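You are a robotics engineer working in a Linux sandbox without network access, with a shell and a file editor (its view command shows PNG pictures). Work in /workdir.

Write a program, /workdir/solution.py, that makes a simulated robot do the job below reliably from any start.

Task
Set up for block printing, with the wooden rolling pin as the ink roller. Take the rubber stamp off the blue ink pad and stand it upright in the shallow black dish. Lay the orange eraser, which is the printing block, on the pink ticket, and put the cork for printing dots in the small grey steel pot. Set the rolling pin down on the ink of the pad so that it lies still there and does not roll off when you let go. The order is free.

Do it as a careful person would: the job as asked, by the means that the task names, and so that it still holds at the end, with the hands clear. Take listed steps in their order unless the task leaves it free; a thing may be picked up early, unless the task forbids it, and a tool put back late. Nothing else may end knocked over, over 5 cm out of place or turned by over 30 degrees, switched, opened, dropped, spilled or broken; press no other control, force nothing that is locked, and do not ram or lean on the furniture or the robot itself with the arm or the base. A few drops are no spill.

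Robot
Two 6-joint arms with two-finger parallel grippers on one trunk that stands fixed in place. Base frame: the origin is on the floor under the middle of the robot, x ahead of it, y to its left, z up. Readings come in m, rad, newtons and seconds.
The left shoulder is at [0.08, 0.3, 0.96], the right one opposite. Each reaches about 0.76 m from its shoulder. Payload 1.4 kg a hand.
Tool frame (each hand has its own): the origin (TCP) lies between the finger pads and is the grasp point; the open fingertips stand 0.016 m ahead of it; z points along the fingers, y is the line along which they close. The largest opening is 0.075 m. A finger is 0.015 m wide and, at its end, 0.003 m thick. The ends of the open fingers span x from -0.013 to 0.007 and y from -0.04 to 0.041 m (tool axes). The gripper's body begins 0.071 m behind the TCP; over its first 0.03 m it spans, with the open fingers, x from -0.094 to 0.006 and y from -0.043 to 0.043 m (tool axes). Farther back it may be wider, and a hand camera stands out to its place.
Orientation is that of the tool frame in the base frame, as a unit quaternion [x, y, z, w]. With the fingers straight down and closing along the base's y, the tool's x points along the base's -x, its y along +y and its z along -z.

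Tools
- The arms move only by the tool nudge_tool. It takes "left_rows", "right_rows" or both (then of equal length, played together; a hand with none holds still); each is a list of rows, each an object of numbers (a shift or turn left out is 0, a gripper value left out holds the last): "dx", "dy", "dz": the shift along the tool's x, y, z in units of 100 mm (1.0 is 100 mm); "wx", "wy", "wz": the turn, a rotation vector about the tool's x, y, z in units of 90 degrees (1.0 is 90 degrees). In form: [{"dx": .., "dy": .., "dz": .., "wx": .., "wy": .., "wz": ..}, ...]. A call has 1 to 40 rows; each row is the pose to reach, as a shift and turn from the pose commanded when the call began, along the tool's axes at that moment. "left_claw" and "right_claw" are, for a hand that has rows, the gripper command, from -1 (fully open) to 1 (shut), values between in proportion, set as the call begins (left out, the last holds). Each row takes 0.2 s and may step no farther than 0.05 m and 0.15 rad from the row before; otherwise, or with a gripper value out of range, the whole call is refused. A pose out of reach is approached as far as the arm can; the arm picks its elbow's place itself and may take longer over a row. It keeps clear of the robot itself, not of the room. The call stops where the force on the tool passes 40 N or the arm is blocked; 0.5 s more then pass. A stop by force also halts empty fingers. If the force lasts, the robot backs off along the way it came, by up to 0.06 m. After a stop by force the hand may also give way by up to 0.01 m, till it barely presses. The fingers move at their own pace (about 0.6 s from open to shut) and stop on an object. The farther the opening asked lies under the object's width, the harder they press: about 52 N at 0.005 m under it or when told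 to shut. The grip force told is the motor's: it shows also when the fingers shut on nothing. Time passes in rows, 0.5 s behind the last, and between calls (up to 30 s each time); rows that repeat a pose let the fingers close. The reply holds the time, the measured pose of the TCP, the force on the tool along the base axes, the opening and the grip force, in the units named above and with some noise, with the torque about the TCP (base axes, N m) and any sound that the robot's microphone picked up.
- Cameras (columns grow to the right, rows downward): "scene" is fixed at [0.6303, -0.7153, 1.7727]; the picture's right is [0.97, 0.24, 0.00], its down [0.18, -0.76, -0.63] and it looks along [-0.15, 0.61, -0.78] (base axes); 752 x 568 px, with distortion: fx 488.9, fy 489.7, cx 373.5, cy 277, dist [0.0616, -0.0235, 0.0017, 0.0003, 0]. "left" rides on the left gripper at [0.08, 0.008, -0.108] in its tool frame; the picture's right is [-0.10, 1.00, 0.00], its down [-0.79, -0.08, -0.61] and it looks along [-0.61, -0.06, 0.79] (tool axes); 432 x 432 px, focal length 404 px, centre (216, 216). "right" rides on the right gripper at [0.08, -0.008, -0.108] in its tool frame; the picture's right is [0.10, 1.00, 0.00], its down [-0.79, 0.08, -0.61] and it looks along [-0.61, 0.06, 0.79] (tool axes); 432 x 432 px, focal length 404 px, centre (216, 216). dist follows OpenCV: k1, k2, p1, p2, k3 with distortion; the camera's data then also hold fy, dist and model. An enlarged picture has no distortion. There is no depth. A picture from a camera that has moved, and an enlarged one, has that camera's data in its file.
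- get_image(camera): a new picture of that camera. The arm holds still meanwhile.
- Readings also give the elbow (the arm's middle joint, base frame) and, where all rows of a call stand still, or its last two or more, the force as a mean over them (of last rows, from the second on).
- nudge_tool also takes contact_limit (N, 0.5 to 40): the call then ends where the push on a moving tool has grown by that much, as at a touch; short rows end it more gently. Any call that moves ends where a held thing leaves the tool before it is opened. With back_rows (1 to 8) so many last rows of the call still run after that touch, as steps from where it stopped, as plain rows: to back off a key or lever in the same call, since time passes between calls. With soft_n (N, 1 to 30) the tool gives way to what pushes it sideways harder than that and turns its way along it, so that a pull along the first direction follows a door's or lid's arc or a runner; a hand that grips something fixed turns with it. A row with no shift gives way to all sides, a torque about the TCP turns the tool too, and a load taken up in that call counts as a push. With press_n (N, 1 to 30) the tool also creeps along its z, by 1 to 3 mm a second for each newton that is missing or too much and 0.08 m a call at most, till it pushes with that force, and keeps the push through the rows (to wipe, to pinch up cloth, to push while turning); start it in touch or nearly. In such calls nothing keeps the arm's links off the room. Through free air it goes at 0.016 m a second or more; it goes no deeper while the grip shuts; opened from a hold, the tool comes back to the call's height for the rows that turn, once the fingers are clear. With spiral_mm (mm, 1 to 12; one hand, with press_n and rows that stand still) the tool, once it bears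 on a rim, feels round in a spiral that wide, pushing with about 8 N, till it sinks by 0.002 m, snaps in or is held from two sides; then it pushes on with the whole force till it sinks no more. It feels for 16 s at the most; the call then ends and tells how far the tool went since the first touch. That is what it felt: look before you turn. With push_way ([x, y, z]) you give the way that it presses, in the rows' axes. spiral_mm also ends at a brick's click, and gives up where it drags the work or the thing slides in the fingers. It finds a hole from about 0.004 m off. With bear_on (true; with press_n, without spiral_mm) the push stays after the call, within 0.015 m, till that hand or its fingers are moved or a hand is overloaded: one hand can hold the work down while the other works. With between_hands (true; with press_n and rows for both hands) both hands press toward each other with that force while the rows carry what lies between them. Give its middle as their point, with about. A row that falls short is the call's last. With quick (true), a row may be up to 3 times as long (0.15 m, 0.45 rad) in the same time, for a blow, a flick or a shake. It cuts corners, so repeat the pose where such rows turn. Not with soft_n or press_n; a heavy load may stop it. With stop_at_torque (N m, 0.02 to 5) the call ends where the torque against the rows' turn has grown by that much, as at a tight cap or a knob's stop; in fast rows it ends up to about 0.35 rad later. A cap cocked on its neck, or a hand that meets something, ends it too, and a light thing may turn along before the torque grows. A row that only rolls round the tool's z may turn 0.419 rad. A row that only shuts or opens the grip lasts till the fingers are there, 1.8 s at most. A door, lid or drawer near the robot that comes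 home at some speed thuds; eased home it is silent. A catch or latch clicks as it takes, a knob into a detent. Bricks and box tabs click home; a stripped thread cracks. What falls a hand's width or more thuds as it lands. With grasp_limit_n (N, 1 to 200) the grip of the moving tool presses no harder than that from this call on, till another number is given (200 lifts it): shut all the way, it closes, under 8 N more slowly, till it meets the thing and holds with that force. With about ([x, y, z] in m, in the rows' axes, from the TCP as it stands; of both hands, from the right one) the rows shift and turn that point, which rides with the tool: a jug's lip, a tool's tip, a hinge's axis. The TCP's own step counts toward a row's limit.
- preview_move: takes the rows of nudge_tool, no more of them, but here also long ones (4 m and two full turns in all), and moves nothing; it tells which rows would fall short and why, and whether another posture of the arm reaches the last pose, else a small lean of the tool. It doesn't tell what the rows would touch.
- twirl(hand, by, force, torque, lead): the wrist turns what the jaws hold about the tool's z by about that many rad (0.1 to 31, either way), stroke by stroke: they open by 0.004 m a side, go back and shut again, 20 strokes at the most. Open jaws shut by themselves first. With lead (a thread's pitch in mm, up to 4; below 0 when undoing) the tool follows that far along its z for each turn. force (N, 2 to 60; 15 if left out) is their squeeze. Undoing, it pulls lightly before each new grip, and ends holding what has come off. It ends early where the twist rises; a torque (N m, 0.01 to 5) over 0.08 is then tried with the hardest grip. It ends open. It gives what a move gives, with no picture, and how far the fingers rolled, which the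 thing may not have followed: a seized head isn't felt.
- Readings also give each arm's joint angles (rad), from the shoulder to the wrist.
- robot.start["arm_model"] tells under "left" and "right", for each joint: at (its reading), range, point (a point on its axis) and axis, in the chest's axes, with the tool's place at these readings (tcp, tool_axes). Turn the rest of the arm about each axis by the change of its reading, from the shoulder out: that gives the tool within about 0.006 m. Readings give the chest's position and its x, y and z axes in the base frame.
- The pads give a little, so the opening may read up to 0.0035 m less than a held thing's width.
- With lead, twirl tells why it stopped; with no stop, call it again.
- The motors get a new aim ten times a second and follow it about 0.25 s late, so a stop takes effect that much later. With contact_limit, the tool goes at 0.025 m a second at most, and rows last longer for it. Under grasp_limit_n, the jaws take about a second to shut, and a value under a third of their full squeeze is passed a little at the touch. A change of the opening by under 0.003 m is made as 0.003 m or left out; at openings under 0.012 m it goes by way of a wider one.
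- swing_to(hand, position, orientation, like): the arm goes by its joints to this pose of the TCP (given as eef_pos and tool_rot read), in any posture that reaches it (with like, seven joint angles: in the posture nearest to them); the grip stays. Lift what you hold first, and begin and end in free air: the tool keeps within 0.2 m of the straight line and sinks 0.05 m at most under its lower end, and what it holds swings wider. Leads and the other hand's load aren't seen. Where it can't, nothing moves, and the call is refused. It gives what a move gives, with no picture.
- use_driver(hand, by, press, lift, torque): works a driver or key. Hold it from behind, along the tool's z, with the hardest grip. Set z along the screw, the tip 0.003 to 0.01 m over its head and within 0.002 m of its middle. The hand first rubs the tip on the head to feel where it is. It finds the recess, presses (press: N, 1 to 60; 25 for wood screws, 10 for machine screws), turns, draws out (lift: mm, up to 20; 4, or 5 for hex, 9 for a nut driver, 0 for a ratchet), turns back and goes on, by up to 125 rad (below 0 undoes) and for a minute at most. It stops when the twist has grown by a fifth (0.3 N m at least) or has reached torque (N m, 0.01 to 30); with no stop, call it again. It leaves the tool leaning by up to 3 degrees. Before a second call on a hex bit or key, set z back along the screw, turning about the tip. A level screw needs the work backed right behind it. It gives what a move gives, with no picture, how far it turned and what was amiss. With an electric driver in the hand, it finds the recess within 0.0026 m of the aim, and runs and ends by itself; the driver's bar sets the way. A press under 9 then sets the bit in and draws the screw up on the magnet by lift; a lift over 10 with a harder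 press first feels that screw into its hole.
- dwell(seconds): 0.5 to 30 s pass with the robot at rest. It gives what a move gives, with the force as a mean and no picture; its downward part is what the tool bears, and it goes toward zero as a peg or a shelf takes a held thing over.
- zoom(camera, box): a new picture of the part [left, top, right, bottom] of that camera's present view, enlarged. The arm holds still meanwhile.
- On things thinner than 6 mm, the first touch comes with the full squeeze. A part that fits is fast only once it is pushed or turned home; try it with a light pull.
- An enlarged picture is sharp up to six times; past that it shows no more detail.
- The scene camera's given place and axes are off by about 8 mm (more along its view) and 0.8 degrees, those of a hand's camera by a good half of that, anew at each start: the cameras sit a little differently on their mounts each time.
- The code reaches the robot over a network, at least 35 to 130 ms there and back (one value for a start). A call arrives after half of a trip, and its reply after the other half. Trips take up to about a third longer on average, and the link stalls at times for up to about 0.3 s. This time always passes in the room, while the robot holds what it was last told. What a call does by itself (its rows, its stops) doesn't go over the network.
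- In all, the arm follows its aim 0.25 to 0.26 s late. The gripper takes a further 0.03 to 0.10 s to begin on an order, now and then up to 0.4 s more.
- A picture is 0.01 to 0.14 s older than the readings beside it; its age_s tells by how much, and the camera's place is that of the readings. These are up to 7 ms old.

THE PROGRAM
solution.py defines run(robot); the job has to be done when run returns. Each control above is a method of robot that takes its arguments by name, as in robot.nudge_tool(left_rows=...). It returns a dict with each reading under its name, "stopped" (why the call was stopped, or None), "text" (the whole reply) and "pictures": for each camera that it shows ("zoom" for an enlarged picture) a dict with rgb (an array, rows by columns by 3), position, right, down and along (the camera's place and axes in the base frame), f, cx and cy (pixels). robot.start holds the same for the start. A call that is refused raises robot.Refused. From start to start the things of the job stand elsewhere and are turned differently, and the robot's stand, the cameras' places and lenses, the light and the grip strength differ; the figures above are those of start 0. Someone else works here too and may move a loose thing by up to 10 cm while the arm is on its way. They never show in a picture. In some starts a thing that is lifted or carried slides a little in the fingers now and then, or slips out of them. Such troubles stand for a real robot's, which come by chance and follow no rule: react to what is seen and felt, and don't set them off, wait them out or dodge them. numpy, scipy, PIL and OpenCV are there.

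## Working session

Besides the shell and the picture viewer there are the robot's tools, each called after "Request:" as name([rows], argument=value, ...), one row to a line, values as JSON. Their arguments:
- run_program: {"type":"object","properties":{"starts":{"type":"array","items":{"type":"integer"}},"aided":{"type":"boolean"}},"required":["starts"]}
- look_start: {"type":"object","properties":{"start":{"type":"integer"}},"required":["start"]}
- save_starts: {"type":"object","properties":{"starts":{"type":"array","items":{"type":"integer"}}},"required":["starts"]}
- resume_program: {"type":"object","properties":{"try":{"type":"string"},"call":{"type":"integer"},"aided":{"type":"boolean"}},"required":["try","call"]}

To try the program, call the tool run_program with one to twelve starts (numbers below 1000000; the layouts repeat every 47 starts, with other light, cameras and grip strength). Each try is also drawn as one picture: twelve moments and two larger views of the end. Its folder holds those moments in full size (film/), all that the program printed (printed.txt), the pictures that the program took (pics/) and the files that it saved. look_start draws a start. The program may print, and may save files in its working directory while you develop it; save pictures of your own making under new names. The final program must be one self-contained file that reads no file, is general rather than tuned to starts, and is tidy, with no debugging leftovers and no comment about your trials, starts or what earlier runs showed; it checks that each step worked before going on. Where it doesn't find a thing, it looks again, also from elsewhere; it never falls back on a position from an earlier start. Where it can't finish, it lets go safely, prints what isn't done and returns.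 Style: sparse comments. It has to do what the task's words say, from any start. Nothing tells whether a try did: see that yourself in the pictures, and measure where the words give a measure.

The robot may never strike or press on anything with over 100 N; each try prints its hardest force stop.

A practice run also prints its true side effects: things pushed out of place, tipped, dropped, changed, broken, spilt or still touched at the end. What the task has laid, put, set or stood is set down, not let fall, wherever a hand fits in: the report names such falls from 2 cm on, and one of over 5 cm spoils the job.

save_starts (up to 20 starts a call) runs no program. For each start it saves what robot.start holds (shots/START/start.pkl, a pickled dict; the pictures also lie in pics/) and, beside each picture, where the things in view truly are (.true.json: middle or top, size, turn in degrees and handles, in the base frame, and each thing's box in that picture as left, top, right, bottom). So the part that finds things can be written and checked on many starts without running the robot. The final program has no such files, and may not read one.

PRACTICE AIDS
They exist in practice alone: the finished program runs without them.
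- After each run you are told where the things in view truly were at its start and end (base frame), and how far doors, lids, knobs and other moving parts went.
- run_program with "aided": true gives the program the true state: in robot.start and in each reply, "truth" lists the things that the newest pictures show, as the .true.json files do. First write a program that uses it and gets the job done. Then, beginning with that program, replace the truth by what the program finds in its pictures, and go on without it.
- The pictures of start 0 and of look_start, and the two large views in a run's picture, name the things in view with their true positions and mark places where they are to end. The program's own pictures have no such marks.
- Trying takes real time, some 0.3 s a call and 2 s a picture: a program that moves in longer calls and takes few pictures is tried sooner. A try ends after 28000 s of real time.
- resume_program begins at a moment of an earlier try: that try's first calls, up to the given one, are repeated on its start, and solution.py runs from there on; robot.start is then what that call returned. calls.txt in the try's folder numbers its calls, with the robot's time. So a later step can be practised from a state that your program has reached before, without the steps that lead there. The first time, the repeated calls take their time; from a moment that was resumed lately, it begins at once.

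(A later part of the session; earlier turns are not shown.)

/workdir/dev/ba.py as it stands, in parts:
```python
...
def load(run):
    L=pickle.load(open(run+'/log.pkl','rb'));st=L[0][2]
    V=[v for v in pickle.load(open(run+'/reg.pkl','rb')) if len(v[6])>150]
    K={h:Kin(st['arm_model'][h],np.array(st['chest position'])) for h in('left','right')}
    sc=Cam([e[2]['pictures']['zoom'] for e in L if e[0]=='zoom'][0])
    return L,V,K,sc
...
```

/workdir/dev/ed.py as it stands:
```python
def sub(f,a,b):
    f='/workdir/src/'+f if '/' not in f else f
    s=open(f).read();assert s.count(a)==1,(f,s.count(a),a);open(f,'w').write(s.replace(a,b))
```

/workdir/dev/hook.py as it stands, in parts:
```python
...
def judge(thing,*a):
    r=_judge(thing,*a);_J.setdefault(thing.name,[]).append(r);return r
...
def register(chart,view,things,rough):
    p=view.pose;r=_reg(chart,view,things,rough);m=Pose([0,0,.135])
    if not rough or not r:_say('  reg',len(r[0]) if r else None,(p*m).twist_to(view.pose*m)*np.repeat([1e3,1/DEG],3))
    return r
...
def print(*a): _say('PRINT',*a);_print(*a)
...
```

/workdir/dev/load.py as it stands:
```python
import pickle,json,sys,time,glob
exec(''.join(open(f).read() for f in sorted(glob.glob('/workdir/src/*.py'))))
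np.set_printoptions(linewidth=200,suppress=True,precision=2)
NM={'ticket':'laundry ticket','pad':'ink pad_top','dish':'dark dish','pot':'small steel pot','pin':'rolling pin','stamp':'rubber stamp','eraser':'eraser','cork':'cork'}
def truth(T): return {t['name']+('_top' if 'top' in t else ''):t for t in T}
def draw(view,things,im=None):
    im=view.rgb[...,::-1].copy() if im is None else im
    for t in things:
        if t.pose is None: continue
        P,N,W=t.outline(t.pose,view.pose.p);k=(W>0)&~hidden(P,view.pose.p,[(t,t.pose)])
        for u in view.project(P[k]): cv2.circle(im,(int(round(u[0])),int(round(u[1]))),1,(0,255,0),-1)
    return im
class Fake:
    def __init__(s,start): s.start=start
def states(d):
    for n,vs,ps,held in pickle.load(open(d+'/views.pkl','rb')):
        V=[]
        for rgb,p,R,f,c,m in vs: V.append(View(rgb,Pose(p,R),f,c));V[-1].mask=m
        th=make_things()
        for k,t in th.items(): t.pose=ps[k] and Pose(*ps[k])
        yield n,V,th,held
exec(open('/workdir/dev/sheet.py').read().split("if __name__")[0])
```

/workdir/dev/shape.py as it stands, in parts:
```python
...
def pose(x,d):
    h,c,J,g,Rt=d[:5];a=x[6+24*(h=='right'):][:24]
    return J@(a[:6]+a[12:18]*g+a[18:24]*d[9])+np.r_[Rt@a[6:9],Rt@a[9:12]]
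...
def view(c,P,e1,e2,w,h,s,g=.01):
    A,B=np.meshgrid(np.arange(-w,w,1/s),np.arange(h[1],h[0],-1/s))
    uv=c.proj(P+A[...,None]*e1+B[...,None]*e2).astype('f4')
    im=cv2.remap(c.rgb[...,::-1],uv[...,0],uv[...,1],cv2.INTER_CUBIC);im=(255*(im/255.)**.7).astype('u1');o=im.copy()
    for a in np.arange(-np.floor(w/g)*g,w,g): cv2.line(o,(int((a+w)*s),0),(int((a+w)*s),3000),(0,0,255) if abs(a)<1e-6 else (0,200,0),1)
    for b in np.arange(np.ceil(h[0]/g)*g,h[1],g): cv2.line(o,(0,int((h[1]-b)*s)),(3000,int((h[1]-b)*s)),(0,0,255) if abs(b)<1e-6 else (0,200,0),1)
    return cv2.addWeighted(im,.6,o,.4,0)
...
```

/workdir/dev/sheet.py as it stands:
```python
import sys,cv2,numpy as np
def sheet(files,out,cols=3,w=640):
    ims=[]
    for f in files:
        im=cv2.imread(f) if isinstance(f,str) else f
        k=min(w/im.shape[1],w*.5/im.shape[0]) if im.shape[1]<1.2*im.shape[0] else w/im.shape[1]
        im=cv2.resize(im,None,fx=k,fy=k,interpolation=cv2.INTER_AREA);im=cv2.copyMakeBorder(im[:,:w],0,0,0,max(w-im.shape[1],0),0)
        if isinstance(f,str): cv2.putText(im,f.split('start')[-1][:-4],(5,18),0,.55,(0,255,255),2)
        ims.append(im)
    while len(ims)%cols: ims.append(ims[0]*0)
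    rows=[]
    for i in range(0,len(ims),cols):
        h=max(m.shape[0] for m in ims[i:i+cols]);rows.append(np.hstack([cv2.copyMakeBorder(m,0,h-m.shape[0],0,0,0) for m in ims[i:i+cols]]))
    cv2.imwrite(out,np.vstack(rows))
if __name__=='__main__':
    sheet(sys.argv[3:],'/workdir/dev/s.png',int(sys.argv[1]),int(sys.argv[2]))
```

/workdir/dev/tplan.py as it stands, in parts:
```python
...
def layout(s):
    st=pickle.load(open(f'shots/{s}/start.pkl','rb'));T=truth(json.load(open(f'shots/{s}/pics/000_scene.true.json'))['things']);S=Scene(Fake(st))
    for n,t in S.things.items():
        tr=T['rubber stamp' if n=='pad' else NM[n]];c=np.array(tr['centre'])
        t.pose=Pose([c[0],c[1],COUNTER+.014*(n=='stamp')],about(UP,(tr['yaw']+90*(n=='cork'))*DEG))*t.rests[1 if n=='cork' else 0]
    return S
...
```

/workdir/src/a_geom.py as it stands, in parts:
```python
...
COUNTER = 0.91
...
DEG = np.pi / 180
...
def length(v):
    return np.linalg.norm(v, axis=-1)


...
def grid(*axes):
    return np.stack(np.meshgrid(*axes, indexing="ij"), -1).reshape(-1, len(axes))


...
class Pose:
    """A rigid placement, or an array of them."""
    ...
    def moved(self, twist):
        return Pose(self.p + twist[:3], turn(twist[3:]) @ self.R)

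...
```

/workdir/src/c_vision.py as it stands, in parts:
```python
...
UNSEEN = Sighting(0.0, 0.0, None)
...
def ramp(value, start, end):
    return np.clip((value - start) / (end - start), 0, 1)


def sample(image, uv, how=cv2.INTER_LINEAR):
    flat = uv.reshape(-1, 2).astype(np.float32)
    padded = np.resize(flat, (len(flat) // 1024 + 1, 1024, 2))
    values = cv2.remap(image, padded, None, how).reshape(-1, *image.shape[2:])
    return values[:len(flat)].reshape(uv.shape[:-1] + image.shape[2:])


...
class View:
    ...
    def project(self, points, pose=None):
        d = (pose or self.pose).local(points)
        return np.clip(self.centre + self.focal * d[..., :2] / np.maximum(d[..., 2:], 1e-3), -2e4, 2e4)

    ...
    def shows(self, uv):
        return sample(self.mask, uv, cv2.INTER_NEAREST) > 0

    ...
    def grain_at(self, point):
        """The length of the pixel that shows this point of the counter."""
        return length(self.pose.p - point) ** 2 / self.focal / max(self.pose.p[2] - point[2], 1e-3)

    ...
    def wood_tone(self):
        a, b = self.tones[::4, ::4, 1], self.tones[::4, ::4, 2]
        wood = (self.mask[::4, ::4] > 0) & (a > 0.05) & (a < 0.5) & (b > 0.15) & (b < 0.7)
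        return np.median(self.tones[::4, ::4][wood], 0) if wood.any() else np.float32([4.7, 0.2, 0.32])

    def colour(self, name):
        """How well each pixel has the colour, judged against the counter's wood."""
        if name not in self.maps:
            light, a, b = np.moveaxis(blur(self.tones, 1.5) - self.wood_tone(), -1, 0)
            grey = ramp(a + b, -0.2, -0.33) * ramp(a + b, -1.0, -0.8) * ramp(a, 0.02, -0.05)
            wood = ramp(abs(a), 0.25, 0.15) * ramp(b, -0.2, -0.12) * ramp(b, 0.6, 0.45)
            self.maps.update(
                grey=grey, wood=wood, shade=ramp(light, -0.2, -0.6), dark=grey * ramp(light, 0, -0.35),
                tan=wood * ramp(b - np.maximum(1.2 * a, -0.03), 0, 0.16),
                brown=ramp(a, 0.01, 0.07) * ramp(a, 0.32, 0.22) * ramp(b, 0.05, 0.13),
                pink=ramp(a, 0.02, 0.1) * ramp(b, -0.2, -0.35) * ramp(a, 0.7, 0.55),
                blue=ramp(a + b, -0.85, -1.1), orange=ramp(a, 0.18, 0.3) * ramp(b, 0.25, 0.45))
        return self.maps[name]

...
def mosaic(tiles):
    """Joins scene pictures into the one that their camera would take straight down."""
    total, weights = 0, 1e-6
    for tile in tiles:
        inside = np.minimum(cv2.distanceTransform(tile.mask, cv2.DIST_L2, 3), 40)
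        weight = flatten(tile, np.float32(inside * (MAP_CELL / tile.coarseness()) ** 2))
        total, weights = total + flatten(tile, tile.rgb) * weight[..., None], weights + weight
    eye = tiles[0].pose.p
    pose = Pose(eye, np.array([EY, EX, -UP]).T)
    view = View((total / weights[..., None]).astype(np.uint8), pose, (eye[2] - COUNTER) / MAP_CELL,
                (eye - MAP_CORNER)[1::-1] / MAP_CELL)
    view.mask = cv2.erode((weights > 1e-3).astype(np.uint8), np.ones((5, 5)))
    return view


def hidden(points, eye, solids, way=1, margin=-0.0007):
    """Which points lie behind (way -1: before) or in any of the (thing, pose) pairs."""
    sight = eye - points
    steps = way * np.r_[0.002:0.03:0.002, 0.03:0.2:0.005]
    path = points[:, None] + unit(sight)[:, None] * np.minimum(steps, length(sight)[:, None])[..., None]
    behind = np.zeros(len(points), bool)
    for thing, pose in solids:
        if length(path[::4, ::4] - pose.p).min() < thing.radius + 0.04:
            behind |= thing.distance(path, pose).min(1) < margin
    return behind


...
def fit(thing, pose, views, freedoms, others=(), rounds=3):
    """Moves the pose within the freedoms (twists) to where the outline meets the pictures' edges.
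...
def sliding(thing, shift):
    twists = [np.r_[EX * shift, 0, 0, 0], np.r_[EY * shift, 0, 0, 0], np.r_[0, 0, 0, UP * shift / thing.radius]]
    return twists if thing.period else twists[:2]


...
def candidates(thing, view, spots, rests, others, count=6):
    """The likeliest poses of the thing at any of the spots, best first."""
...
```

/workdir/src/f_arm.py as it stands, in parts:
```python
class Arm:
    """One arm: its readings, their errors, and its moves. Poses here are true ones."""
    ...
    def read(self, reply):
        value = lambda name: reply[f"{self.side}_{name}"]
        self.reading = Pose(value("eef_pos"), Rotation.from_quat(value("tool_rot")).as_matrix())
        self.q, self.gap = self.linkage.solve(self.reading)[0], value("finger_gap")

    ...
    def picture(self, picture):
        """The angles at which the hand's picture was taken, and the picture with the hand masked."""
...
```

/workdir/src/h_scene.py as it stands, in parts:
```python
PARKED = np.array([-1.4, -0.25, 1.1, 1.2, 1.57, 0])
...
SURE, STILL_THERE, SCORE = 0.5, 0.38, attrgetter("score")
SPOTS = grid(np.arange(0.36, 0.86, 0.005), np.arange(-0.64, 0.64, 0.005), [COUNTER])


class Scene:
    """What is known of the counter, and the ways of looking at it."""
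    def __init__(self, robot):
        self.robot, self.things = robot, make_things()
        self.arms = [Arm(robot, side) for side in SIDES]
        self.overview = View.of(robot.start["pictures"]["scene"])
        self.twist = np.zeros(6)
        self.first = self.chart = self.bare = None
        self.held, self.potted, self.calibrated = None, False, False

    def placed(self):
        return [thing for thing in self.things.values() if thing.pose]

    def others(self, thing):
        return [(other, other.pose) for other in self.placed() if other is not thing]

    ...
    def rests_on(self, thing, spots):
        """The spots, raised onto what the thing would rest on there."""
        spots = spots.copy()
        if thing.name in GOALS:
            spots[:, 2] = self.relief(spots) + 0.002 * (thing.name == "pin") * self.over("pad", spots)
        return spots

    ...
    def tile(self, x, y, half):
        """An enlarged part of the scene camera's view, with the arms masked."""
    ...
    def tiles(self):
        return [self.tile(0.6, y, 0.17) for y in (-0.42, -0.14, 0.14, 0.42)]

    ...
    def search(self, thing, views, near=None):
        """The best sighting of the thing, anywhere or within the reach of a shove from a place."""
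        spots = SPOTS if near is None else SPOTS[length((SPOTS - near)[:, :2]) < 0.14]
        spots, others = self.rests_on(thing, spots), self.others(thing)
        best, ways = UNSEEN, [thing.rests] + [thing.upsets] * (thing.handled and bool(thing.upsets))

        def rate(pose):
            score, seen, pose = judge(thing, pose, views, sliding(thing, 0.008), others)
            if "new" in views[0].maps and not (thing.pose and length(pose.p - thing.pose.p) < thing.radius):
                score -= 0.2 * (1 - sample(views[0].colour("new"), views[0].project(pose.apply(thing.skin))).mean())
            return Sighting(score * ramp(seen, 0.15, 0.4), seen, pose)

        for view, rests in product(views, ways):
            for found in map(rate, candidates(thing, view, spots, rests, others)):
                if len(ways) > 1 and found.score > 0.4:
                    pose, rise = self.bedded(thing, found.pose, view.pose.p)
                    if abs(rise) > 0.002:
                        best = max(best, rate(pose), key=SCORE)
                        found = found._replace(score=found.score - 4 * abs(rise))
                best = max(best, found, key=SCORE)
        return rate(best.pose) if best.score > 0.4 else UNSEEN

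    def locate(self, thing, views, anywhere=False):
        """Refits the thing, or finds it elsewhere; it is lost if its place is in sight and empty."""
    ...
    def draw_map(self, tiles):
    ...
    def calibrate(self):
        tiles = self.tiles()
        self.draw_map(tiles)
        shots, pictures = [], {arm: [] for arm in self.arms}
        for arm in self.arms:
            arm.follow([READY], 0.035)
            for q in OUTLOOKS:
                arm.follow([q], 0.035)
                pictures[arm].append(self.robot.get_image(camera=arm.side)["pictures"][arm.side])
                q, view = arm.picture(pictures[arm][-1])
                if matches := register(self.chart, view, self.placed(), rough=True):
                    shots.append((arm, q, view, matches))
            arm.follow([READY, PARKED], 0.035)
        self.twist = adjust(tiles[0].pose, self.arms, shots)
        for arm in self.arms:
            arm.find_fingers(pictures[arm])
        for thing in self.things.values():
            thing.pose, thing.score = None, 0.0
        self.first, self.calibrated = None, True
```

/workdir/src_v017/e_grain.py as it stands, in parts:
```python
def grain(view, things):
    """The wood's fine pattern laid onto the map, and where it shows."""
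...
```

View /workdir/dev/s1.png

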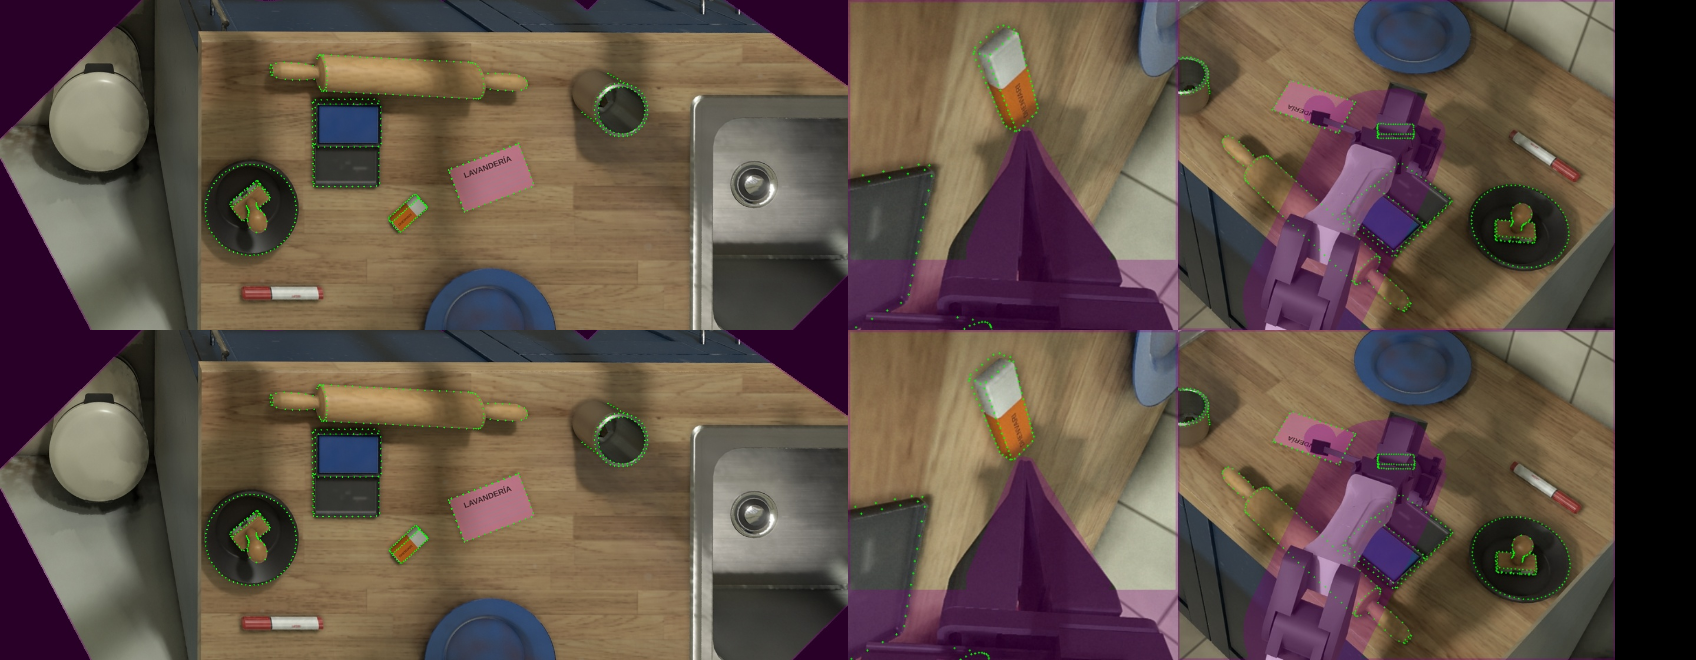

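View /workdir/dev/s.png

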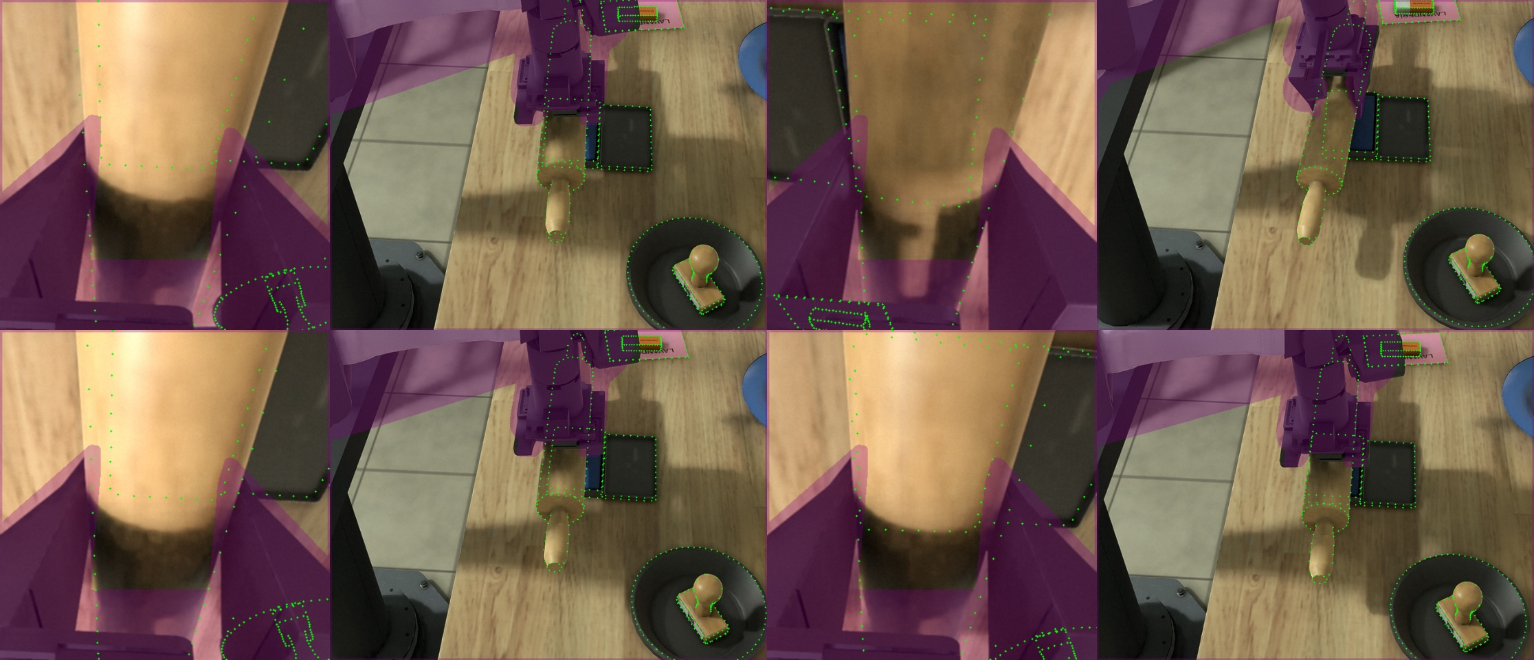

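```bash
cd /workdir; grep -E "see tic" runs/022_start289/trace.txt | head -3 | cut -c1-200; python3 - <<'E'
import cv2,numpy as np
a=cv2.imread('runs/022_start289/see100.jpg');b=cv2.imread('runs/022_start289/see108.jpg')
a=a[:,300:1140];b=b[:,:480];b=np.pad(b,((0,a.shape[0]-480),(0,0),(0,0)))
cv2.imwrite('dev/s.png',np.hstack([a,b]))
E
```

```text
20s #11   see tic 0.91/1.0>0.91 pad 0.80/1.0>0.80 dis 0.65/1.0>0.65 pot 0.84/1.0>0.84 pin 0.61/1.0>0.61 sta 0.77/1.0>0.77 era 0.83/1.0>0.83 cor 0.51/1.0>0.61 moved 0  
121s #49   see tic 0.97/1.0>0.97 pad 0.49/1.0>0.60 dis 0.66/1.0>0.66 pot 0.80/1.0>0.80 pin 0.65/1.0>0.65 sta 0.77/1.0>0.77 era 0.83/1.0>0.83 cor 0.58/1.0>0.58 moved 0  
147s #61   see tic 0.99/0.1 dis 0.71/1.5 pot 0.79/0.5 pin 0.65/1.0 sta 0.59/1.0 era 0.80/1.0 cor 0.30/2.0>0.38 moved 0  
```

View /workdir/dev/s.png

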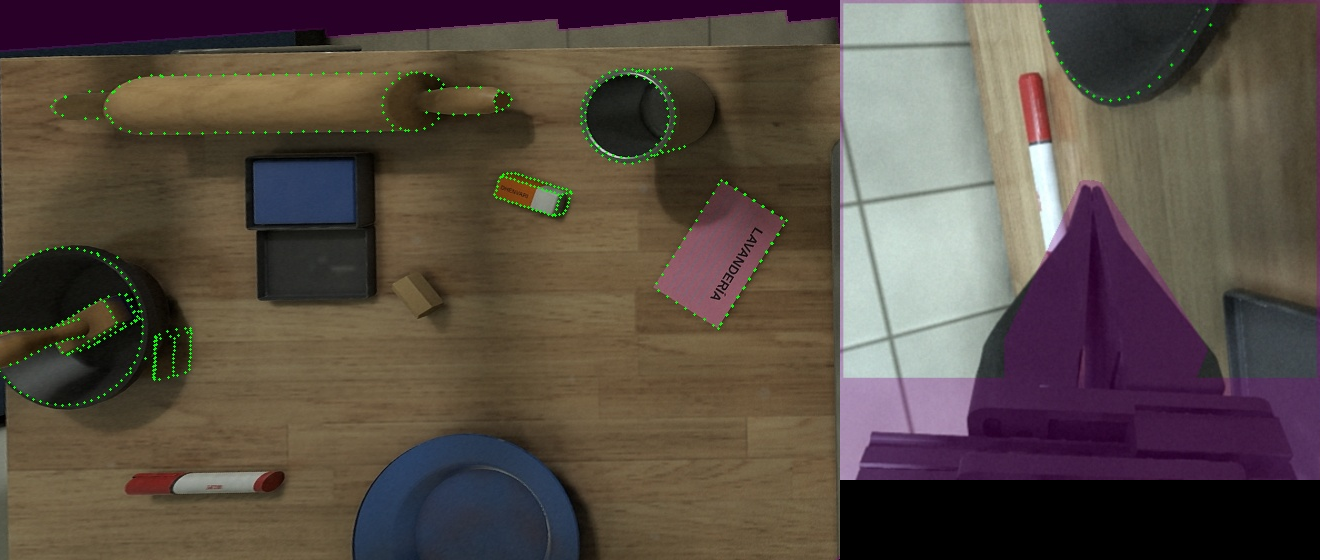

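```bash
cd /workdir; cat > dev/ts.py <<'E'
exec(open('dev/load.py').read())
start=pickle.load(open('shots/0/start.pkl','rb'))
d=sys.argv[1];ims=[]
for k,V,th,held in states('runs/'+d):
    if str(k) not in sys.argv[2].split(','):continue
    print(k,{n:t.pose and np.round(t.pose.p[:2]*1e3) for n,t in th.items()})
    S=Scene(Fake(start));v=V[0]
    for n,t in S.things.items():
        if n in sys.argv[3].split(','):
            spots=S.rests_on(t,SPOTS);o=S.others(t)
            for p in candidates(t,v,spots,t.rests,o):
                s=judge(t,p,V,sliding(t,.008),o);print('  ',n,np.round(p.p[:2]*1e3),round(p.yaw/DEG),'->',np.round(s.pose.p[:2]*1e3),f'{s.score:.2f}',f'edges {fit(t,s.pose,V,sliding(t,.001),o)[1]:.2f}')
        S.locate(t,V,anywhere=True)
    print(v.wood_tone())
    ims+=[draw(v,S.placed())]+[np.uint8(np.dstack([v.colour(c)*255]*3)) for c in sys.argv[4].split(',')]
ims=[cv2.resize(i[60:660,150:1250],None,fx=.55,fy=.55,interpolation=cv2.INTER_AREA) for i in ims]
if len(ims)%2:ims.append(ims[0]*0)
cv2.imwrite('dev/s.png',np.vstack([np.hstack(ims[i:i+2]) for i in range(0,len(ims),2)]))
E
python3 dev/ts.py 022_start289 49 pad,cork blue,dark,tan
```

```text
49 {'ticket': array([574., 300.]), 'pad': array([ 447., -589.]), 'dish': array([ 632., -305.]), 'pot': array([427., 259.]), 'pin': array([ 419., -100.]), 'stamp': array([ 511., -115.]), 'eraser': array([512., 119.]), 'cork': array([ 664., -232.])}
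   pad [ 450. -625.] -79 -> [ 442. -629.] 0.49 edges 0.47
   pad [510. -80.] -92 -> [507. -89.] 0.57 edges 0.47
   pad [ 450. -610.] -82 -> [ 449. -611.] 0.59 edges 0.50
   pad [ 445. -580.] -89 -> [ 447. -589.] 0.60 edges 0.51
   pad [ 455. -640.] -82 -> [ 451. -632.] 0.57 edges 0.48
   pad [ 425. -625.] -86 -> [ 422. -619.] 0.55 edges 0.38
   cork [ 660. -230.] 168 -> [ 664. -232.] 0.58 edges 0.54
   cork [ 665. -235.] 0 -> [ 667. -236.] 0.47 edges 0.49
   cork [610.  10.] 36 -> [611.   9.] 0.54 edges 0.57
   cork [ 665. -230.] 156 -> [ 664. -235.] 0.54 edges 0.55
   cork [ 675. -235.] 120 -> [ 676. -231.] 0.46 edges 0.47
   cork [ 675. -240.] 132 -> [ 680. -241.] 0.42 edges 0.47
[4.44 0.17 0.33]
```

View /workdir/dev/s.png

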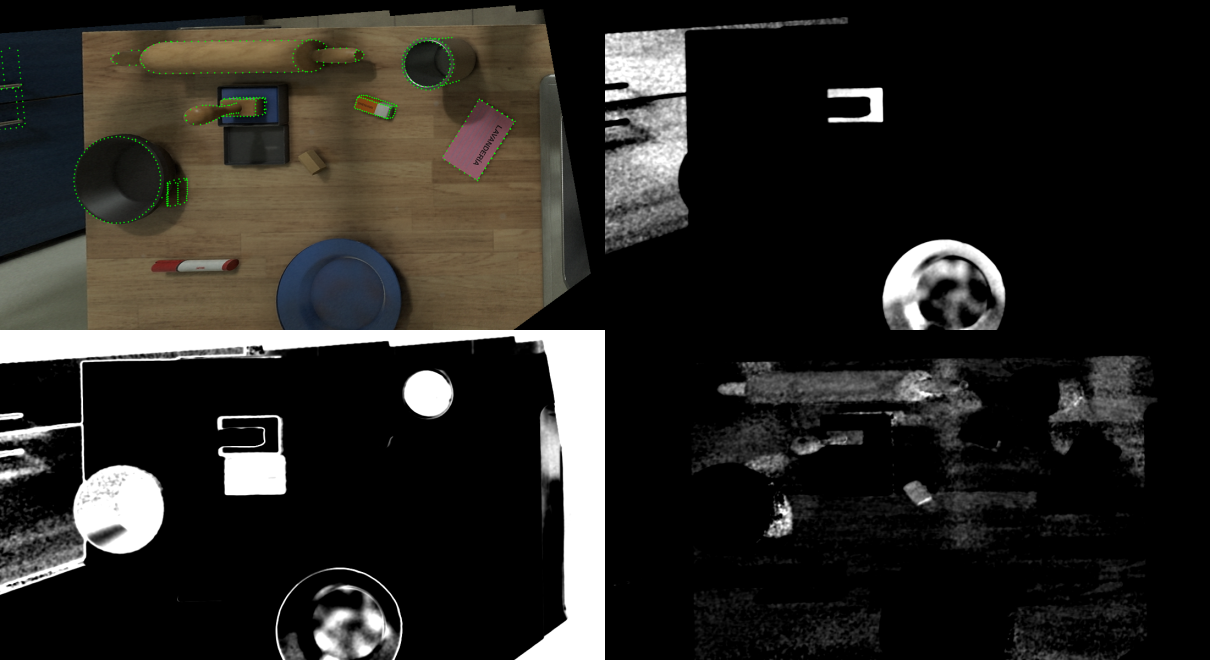

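```bash
cd /workdir; cat dev/replay.py; ls runs | tr '\n' ' '; ls runs/022_start289 | grep -v see; python3 - <<'E'
import pickle
L=pickle.load(open('/workdir/runs/022_start289/log.pkl','rb'))
print([(i,l[0][:4]) for i,l in enumerate(L[:51]) if l[0]!='nudge_tool'])
E
```

```text
# replays a logged run through the solution that made it, to get its views and poses offline
import sys,pickle,os
d=os.path.abspath(sys.argv[1]);os.chdir('/tmp')
src=open(d+'/solution.py').read();hook=open('/workdir/dev/hook.py').read()
exec(src[:src.index('\nimport pickle as _pk')]+hook)
L=pickle.load(open(d+'/log.pkl','rb'))
class Replay:
    start=L[0][2];Refused=KeyError;i=0
    def __getattr__(s,n):
        def g(**k): s.i+=1;assert L[s.i][0]==n,(s.i,n);return L[s.i][2]
        return g
os.makedirs(f'/tmp/r{os.getpid()}');os.chdir(f'/tmp/r{os.getpid()}')
try: run(Replay())
except Exception as e: _print('ended',repr(e))
os.system(f'cp views.pkl {d}/')
002_start1 005_start6 006_start6 007_start6 008_start12 008_start26 008_start3 009_start13 009_start2 009_start31 009_start4 009_start45 009_start5 009_start50 009_start9 010_start12 010_start3 011_start3 011_start5 011_start9 012_start12 012_start2 012_start3 012_start4 012_start5 012_start9 013_start101 013_start102 013_start103 013_start104 013_start105 013_start106 013_start107 013_start108 013_start109 013_start110 013_start111 013_start112 014_start73 014_start92 015_start48 015_start49 015_start53 016_start100 016_start55 016_start57 016_start96 017_start58 017_start61 017_start62 017_start63 018_start141 018_start158 019_start170 019_start173 019_start176 019_start183 019_start185 019_start188 020_start191 020_start192 020_start193 020_start195 020_start203 020_start214 020_start217 020_start233 021_start240 021_start264 022_start282 022_start285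 022_start286 022_start289 022_start293 022_start295 022_start297 022_start299 calls.txt
film
film.png
log.pkl
pics
printed.txt
solution.py
trace.txt
views.pkl
[(0, 'star'), (3, 'swin'), (7, 'swin'), (8, 'zoom'), (9, 'zoom'), (10, 'zoom'), (11, 'zoom'), (15, 'get_'), (17, 'get_'), (19, 'get_'), (22, 'get_'), (24, 'get_'), (26, 'get_'), (32, 'get_'), (34, 'get_'), (36, 'get_'), (39, 'get_'), (41, 'get_'), (43, 'get_'), (46, 'zoom'), (47, 'zoom'), (48, 'zoom'), (49, 'zoom')]
```

```bash
cd /workdir; cat > dev/mkcal.py <<'E'
exec(open('dev/load.py').read())
import os
def one(d):
    L=pickle.load(open(d+'/log.pkl','rb'))[:56]
    Z=[r for n,k,r in L if n=='zoom'][:8];G=[r for n,k,r in L if n=='get_image'][:12]
    if len(Z)<8 or len(G)<12:return
    keep=lambda r:{k:v for k,v in r.items() if k!='truth'}
    pickle.dump((keep(L[0][2]),[keep(r) for r in Z],[keep(r) for r in G]),open('dev/cal/'+d.split('start')[1]+'.pkl','wb'))
os.makedirs('dev/cal',exist_ok=True)
for d in sorted(glob.glob('runs/01[3-9]*')+glob.glob('runs/02*')):
    if os.path.exists(d+'/log.pkl') and not os.path.exists('dev/cal/'+d.split('start')[1]+'.pkl'):one(d)
E
python3 dev/mkcal.py; ls dev/cal | wc -l; du -sh dev/cal; ls shots | wc -l; ls shots/7/pics; python3 -c "
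import json
T=json.load(open('shots/7/pics/000_scene.true.json'));print(type(T),[(t['name'],t.get('middle',t.get('centre'))) for t in (T if isinstance(T,list) else T['things'])])"; head -20 dev/tplan.py
```

```text
48
887M	dev/cal
60
000_left.json
000_left.png
000_left.true.json
000_right.json
000_right.png
000_right.true.json
000_scene.json
000_scene.png
000_scene.true.json
<class 'dict'> [('rubber stamp', [0.514, -0.11, 0.963]), ('dark dish', [0.635, -0.318, 0.926]), ('eraser', [0.521, 0.105, 0.916]), ('laundry ticket', [0.585, 0.289, 0.911]), ('cork', [0.618, -0.003, 0.921]), ('small steel pot', [0.439, 0.251, 0.943]), ('rolling pin', [0.425, -0.11, 0.938]), ('ink pad', None), ('ink pad', [0.55, -0.11, 0.918]), ('cupboard door', [0.427, -0.095, 0.51])]
exec(open('dev/load.py').read())
def layout(s):
    st=pickle.load(open(f'shots/{s}/start.pkl','rb'));T=truth(json.load(open(f'shots/{s}/pics/000_scene.true.json'))['things']);S=Scene(Fake(st))
    for n,t in S.things.items():
        tr=T['rubber stamp' if n=='pad' else NM[n]];c=np.array(tr['centre'])
        t.pose=Pose([c[0],c[1],COUNTER+.014*(n=='stamp')],about(UP,(tr['yaw']+90*(n=='cork'))*DEG))*t.rests[1 if n=='cork' else 0]
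    return S
def bare(S):
    m=np.ones(MAP_SIZE[::-1],np.uint8);m[:110]=0;m[510:]=0
    for t in []: cv2.fillConvexPoly(m,cv2.convexHull(((t.pose.apply(t.skin)-MAP_CORNER)[:,1::-1]/MAP_CELL).astype(np.int32)),0)
    S.bare=cv2.distanceTransform(m,cv2.DIST_L2,3)*MAP_CELL
def ang(R):
    lean=np.arcsin(R[2,1]);h=np.arctan2(-R[0,1],R[1,1]);M=about(EX,-lean)@about(UP,-h)@R@DOWN
    return f'l{lean/DEG:.0f} t{-np.arctan2(M[0,2],M[0,0])/DEG:.0f}'
if __name__=='__main__':
  names=sys.argv[1].split(',')
  for s in map(int,sys.argv[2:]):
    S=layout(s);P=Planner(S);o=f'{s:2d}'
    for n in GOALS:
      t=S.things[n];t0=time.time()
```

```bash
cd /workdir; cp -r src src_v022; cat > dev/e1.py <<'E'
exec(open('dev/ed.py').read())
sub('c_vision.py','''tan=wood * ramp(b - np.maximum(1.2 * a, -0.03), 0, 0.16),''','''tan=wood * ramp(b - np.maximum(1.2 * a, -0.03), 0, 0.16) * ramp(light, -1.0, -0.6),''')
sub('c_vision.py','''orange=ramp(a, 0.18, 0.3) * ramp(b, 0.25, 0.45))''','''orange=ramp(a, 0.18, 0.3) * ramp(b - 0.4 * a, 0, 0.1))''')
sub('c_vision.py','''def hidden(points''','''def counter_spots(view):
    """Places within the outline of the counter's wood in a mosaic."""
    wood = cv2.morphologyEx(np.uint8(view.mask * (view.colour("wood") > 0.8)), cv2.MORPH_OPEN, np.ones((9, 9)))
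    outlines = cv2.findContours(wood, cv2.RETR_EXTERNAL, cv2.CHAIN_APPROX_SIMPLE)[0]
    top = cv2.fillConvexPoly(0 * wood, cv2.convexHull(max(outlines, key=cv2.contourArea)), 1)
    spots = grid(np.arange(0.36, 0.86, 0.005), np.arange(-0.64, 0.64, 0.005), [COUNTER])
    return spots[sample(top, view.project(spots)) > 0]


def hidden(points''')
sub('h_scene.py','''SPOTS = grid(np.arange(0.36, 0.86, 0.005), np.arange(-0.64, 0.64, 0.005), [COUNTER])
''','')
sub('h_scene.py','''self.first = self.chart = self.bare = None''','''self.first = self.chart = self.bare = self.spots = None''')
sub('h_scene.py','''spots = SPOTS if near is None else SPOTS[length((SPOTS - near)[:, :2]) < 0.14]''','''spots = self.spots if near is None else self.spots[length((self.spots - near)[:, :2]) < 0.14]''')
sub('h_scene.py','''        tiles = self.tiles()
        self.draw_map(tiles)
        shots''','''        tiles = self.tiles()
        self.spots = counter_spots(mosaic(tiles))
        self.draw_map(tiles)
        shots''')
sub('h_scene.py','''        for thing in self.things.values():
            thing.pose, thing.score = None, 0.0
        self.first, self.calibrated = None, True
''','''        for tile in tiles:
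            tile.pose = tile.pose.moved(self.twist)
        self.find_all([mosaic(tiles)] + [arm.picture(picture)[1] for arm in self.arms for picture in pictures[arm]])
        self.first, self.calibrated = None, True

    def find_all(self, views):
        """Finds the things afresh where the mosaic and the hands' pictures agree."""
        self.spots = counter_spots(views[0])
        for thing in self.things.values():
            thing.pose, thing.score = None, 0.0
        for thing in self.things.values():
            found = self.search(thing, views)
            thing.pose = found.pose if found.score > SURE else None
''')
E
python3 dev/e1.py; cat > dev/tinit.py <<'E'
exec(open('dev/tplan.py').read().split("if __name__")[0])
import os
cv2.setNumThreads(1)
class Rep:
    Refused=KeyError
    def __init__(s,f):s.start,s.Z,s.G=pickle.load(open(f,'rb'))
    def zoom(s,**k):return s.Z.pop(0)
    def get_image(s,**k):return s.G.pop(0)
Arm.follow=lambda *a:None
def calibrated(s):
    R=Rep(f'dev/cal/{s}.pkl');S=Scene(R)
    for a in S.arms:a.q=PARKED;a.gap=.075
    f=f'dev/cal/{s}.err'
    if os.path.exists(f):
        S.twist,E=pickle.load(open(f,'rb'));tiles=S.tiles()
        for a,(e,p,Q) in zip(S.arms,E):a.errors=e;a.tip=Pose(p,Q)
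        V=[mosaic(tiles)]+[a.picture(R.G.pop(0)['pictures'][a.side])[1] for a in S.arms for _ in range(6)]
    else:
        V=[];S.find_all=V.extend;S.calibrate();del S.find_all
        pickle.dump((S.twist,[(a.errors,a.tip.p,a.tip.R) for a in S.arms]),open(f,'wb'))
    return S,V
if __name__=='__main__':
  J=judge
  for s in map(int,sys.argv[1:]):
    S,V=calibrated(s);T=layout(s%47).things;rec={}
    def judge(t,p,views,*a):
        r=J(t,p,views,*a);rec.setdefault(t.name,[]).append(r);return r
    t0=time.process_time();S.find_all(V);dt=time.process_time()-t0;judge=J;o=f'{s:3d} {dt:.0f}s';off=[]
    for n,t in S.things.items():
        e=lambda r:length((r.pose.p-T[n].pose.p)[:2]);sc=lambda r:r.score*ramp(r.seen,.15,.4)
        g=max([r for r in rec.get(n,[]) if e(r)<.025],key=sc,default=UNSEEN);b=max([sc(r) for r in rec.get(n,[]) if e(r)>=.035],default=0)
        o+=f' {n[:3]} {g.score*100:.0f}/{b*100:.0f}/{g.seen:.0f}'+('' if t.pose and length((t.pose.p-T[n].pose.p)[:2])<.025 else '!!')
        if g.pose:off.append((g.pose.p-T[n].pose.p)[:2])
    print(o,np.round(np.median(off,0)*1e3),flush=True)
    m=V[0].rgb[...,::-1].copy();u=V[0].project(S.spots).astype(int);cv2.polylines(m,[cv2.convexHull(u)],True,(0,255,0),5);cv2.imwrite(f'dev/cal/{s}.png',cv2.resize(m,(240,120),interpolation=cv2.INTER_AREA))
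E
export OMP_NUM_THREADS=1; (python3 dev/tinit.py 289 285 > /tmp/a.txt 2>&1 &  python3 dev/tinit.py 293 282 > /tmp/b.txt 2>&1; wait); cat /tmp/a.txt /tmp/b.txt
```

```text
289 59s tic 74/53/3 pad 62/40/7 dis 68/38/3 pot 61/40/3 pin 57/48/3 sta 67/18/7 era 75/0/6 cor 47/35/12!! [-7. 12.]
285 59s tic 79/56/7 pad 60/37/6 dis 71/37/2 pot 66/39/3 pin 53/46/3 sta 65/31/7 era 75/0/6 cor 44/37/12!! [-8. -5.]
293 68s tic 73/49/9 pad 63/38/6 dis 67/47/3 pot 65/38/2 pin 56/46/3 sta 69/23/6 era 65/39/13 cor 43/37/5!! [10.  2.]
282 67s tic 71/51/7 pad 60/35/6 dis 70/30/2 pot 58/30/4 pin 54/44/3 sta 66/22/6 era 71/41/12 cor 50/32/5!! [-8. -7.]
```

```bash
cd /workdir; cat > dev/tinit2.py <<'E'
exec(open('dev/tinit.py').read().split("if __name__=='__main__':\n  J")[0])
for s in map(int,sys.argv[1:]):
    S,V=calibrated(s);T=layout(s%47).things;rec={};J=judge;S.spots=counter_spots(V[0])
    for t in S.things.values():t.pose=None;t.score=0
    def judge(t,p,views,*a):
        r=J(t,p,views,*a);rec.setdefault(t.name,[]).append(r);return r
    for t in S.things.values():S.locate(t,V[:1],True)
    judge=J;o=f'{s:3d}'
    chart=grain(V[0],S.placed())[0];H=[v for v in V[1:] if register(chart,v,S.placed(),False)]
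    o+=f' {len(H)}'
    for n,t in S.things.items():
        e=lambda r:length((r.pose.p-T[n].pose.p)[:2]);sc=lambda r:r.score*ramp(r.seen,.15,.4)
        g=max([r for r in rec.get(n,[]) if e(r)<.025],key=sc,default=UNSEEN);b=max([r for r in rec.get(n,[]) if e(r)>=.035],key=sc,default=UNSEEN)
        def close(r):
            if not r.pose:return ''
            W=sorted([v for v in H if v.shows(v.project(r.pose.p[None]))[0] and v.grain_at(r.pose.p)<.0015],key=lambda v:v.grain_at(r.pose.p))[:2]
            return f'({J(t,r.pose,W,sliding(t,.004),S.others(t)).score*100:.0f}x{len(W)})' if W else '()'
        if g.score-sc(b)<.15:o+=f' {n[:3]} {g.score*100:.0f}{close(g)}/{sc(b)*100:.0f}{close(b)}'+('' if t.pose and length((t.pose.p-T[n].pose.p)[:2])<.025 else '!!')
    print(o,flush=True)
    m=V[0].rgb[...,::-1].copy();u=V[0].project(S.spots).astype(int);cv2.polylines(m,[cv2.convexHull(u)],True,(0,255,0),6);cv2.imwrite(f'dev/cal/{s}.png',cv2.resize(m,(200,100),interpolation=cv2.INTER_AREA))
E
export OMP_NUM_THREADS=1; A=($(ls dev/cal/*.pkl | sed 's/.*\///; s/.pkl//')); time (python3 dev/tinit2.py ${A[@]:0:24} > /tmp/a.txt 2>&1 &  python3 dev/tinit2.py ${A[@]:24} > /tmp/b.txt 2>&1; wait); cat /tmp/a.txt /tmp/b.txt
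```

```text
Still running in the background as job /tmp/bash_jobs.1000/a64590764caf (pid 18045).
```

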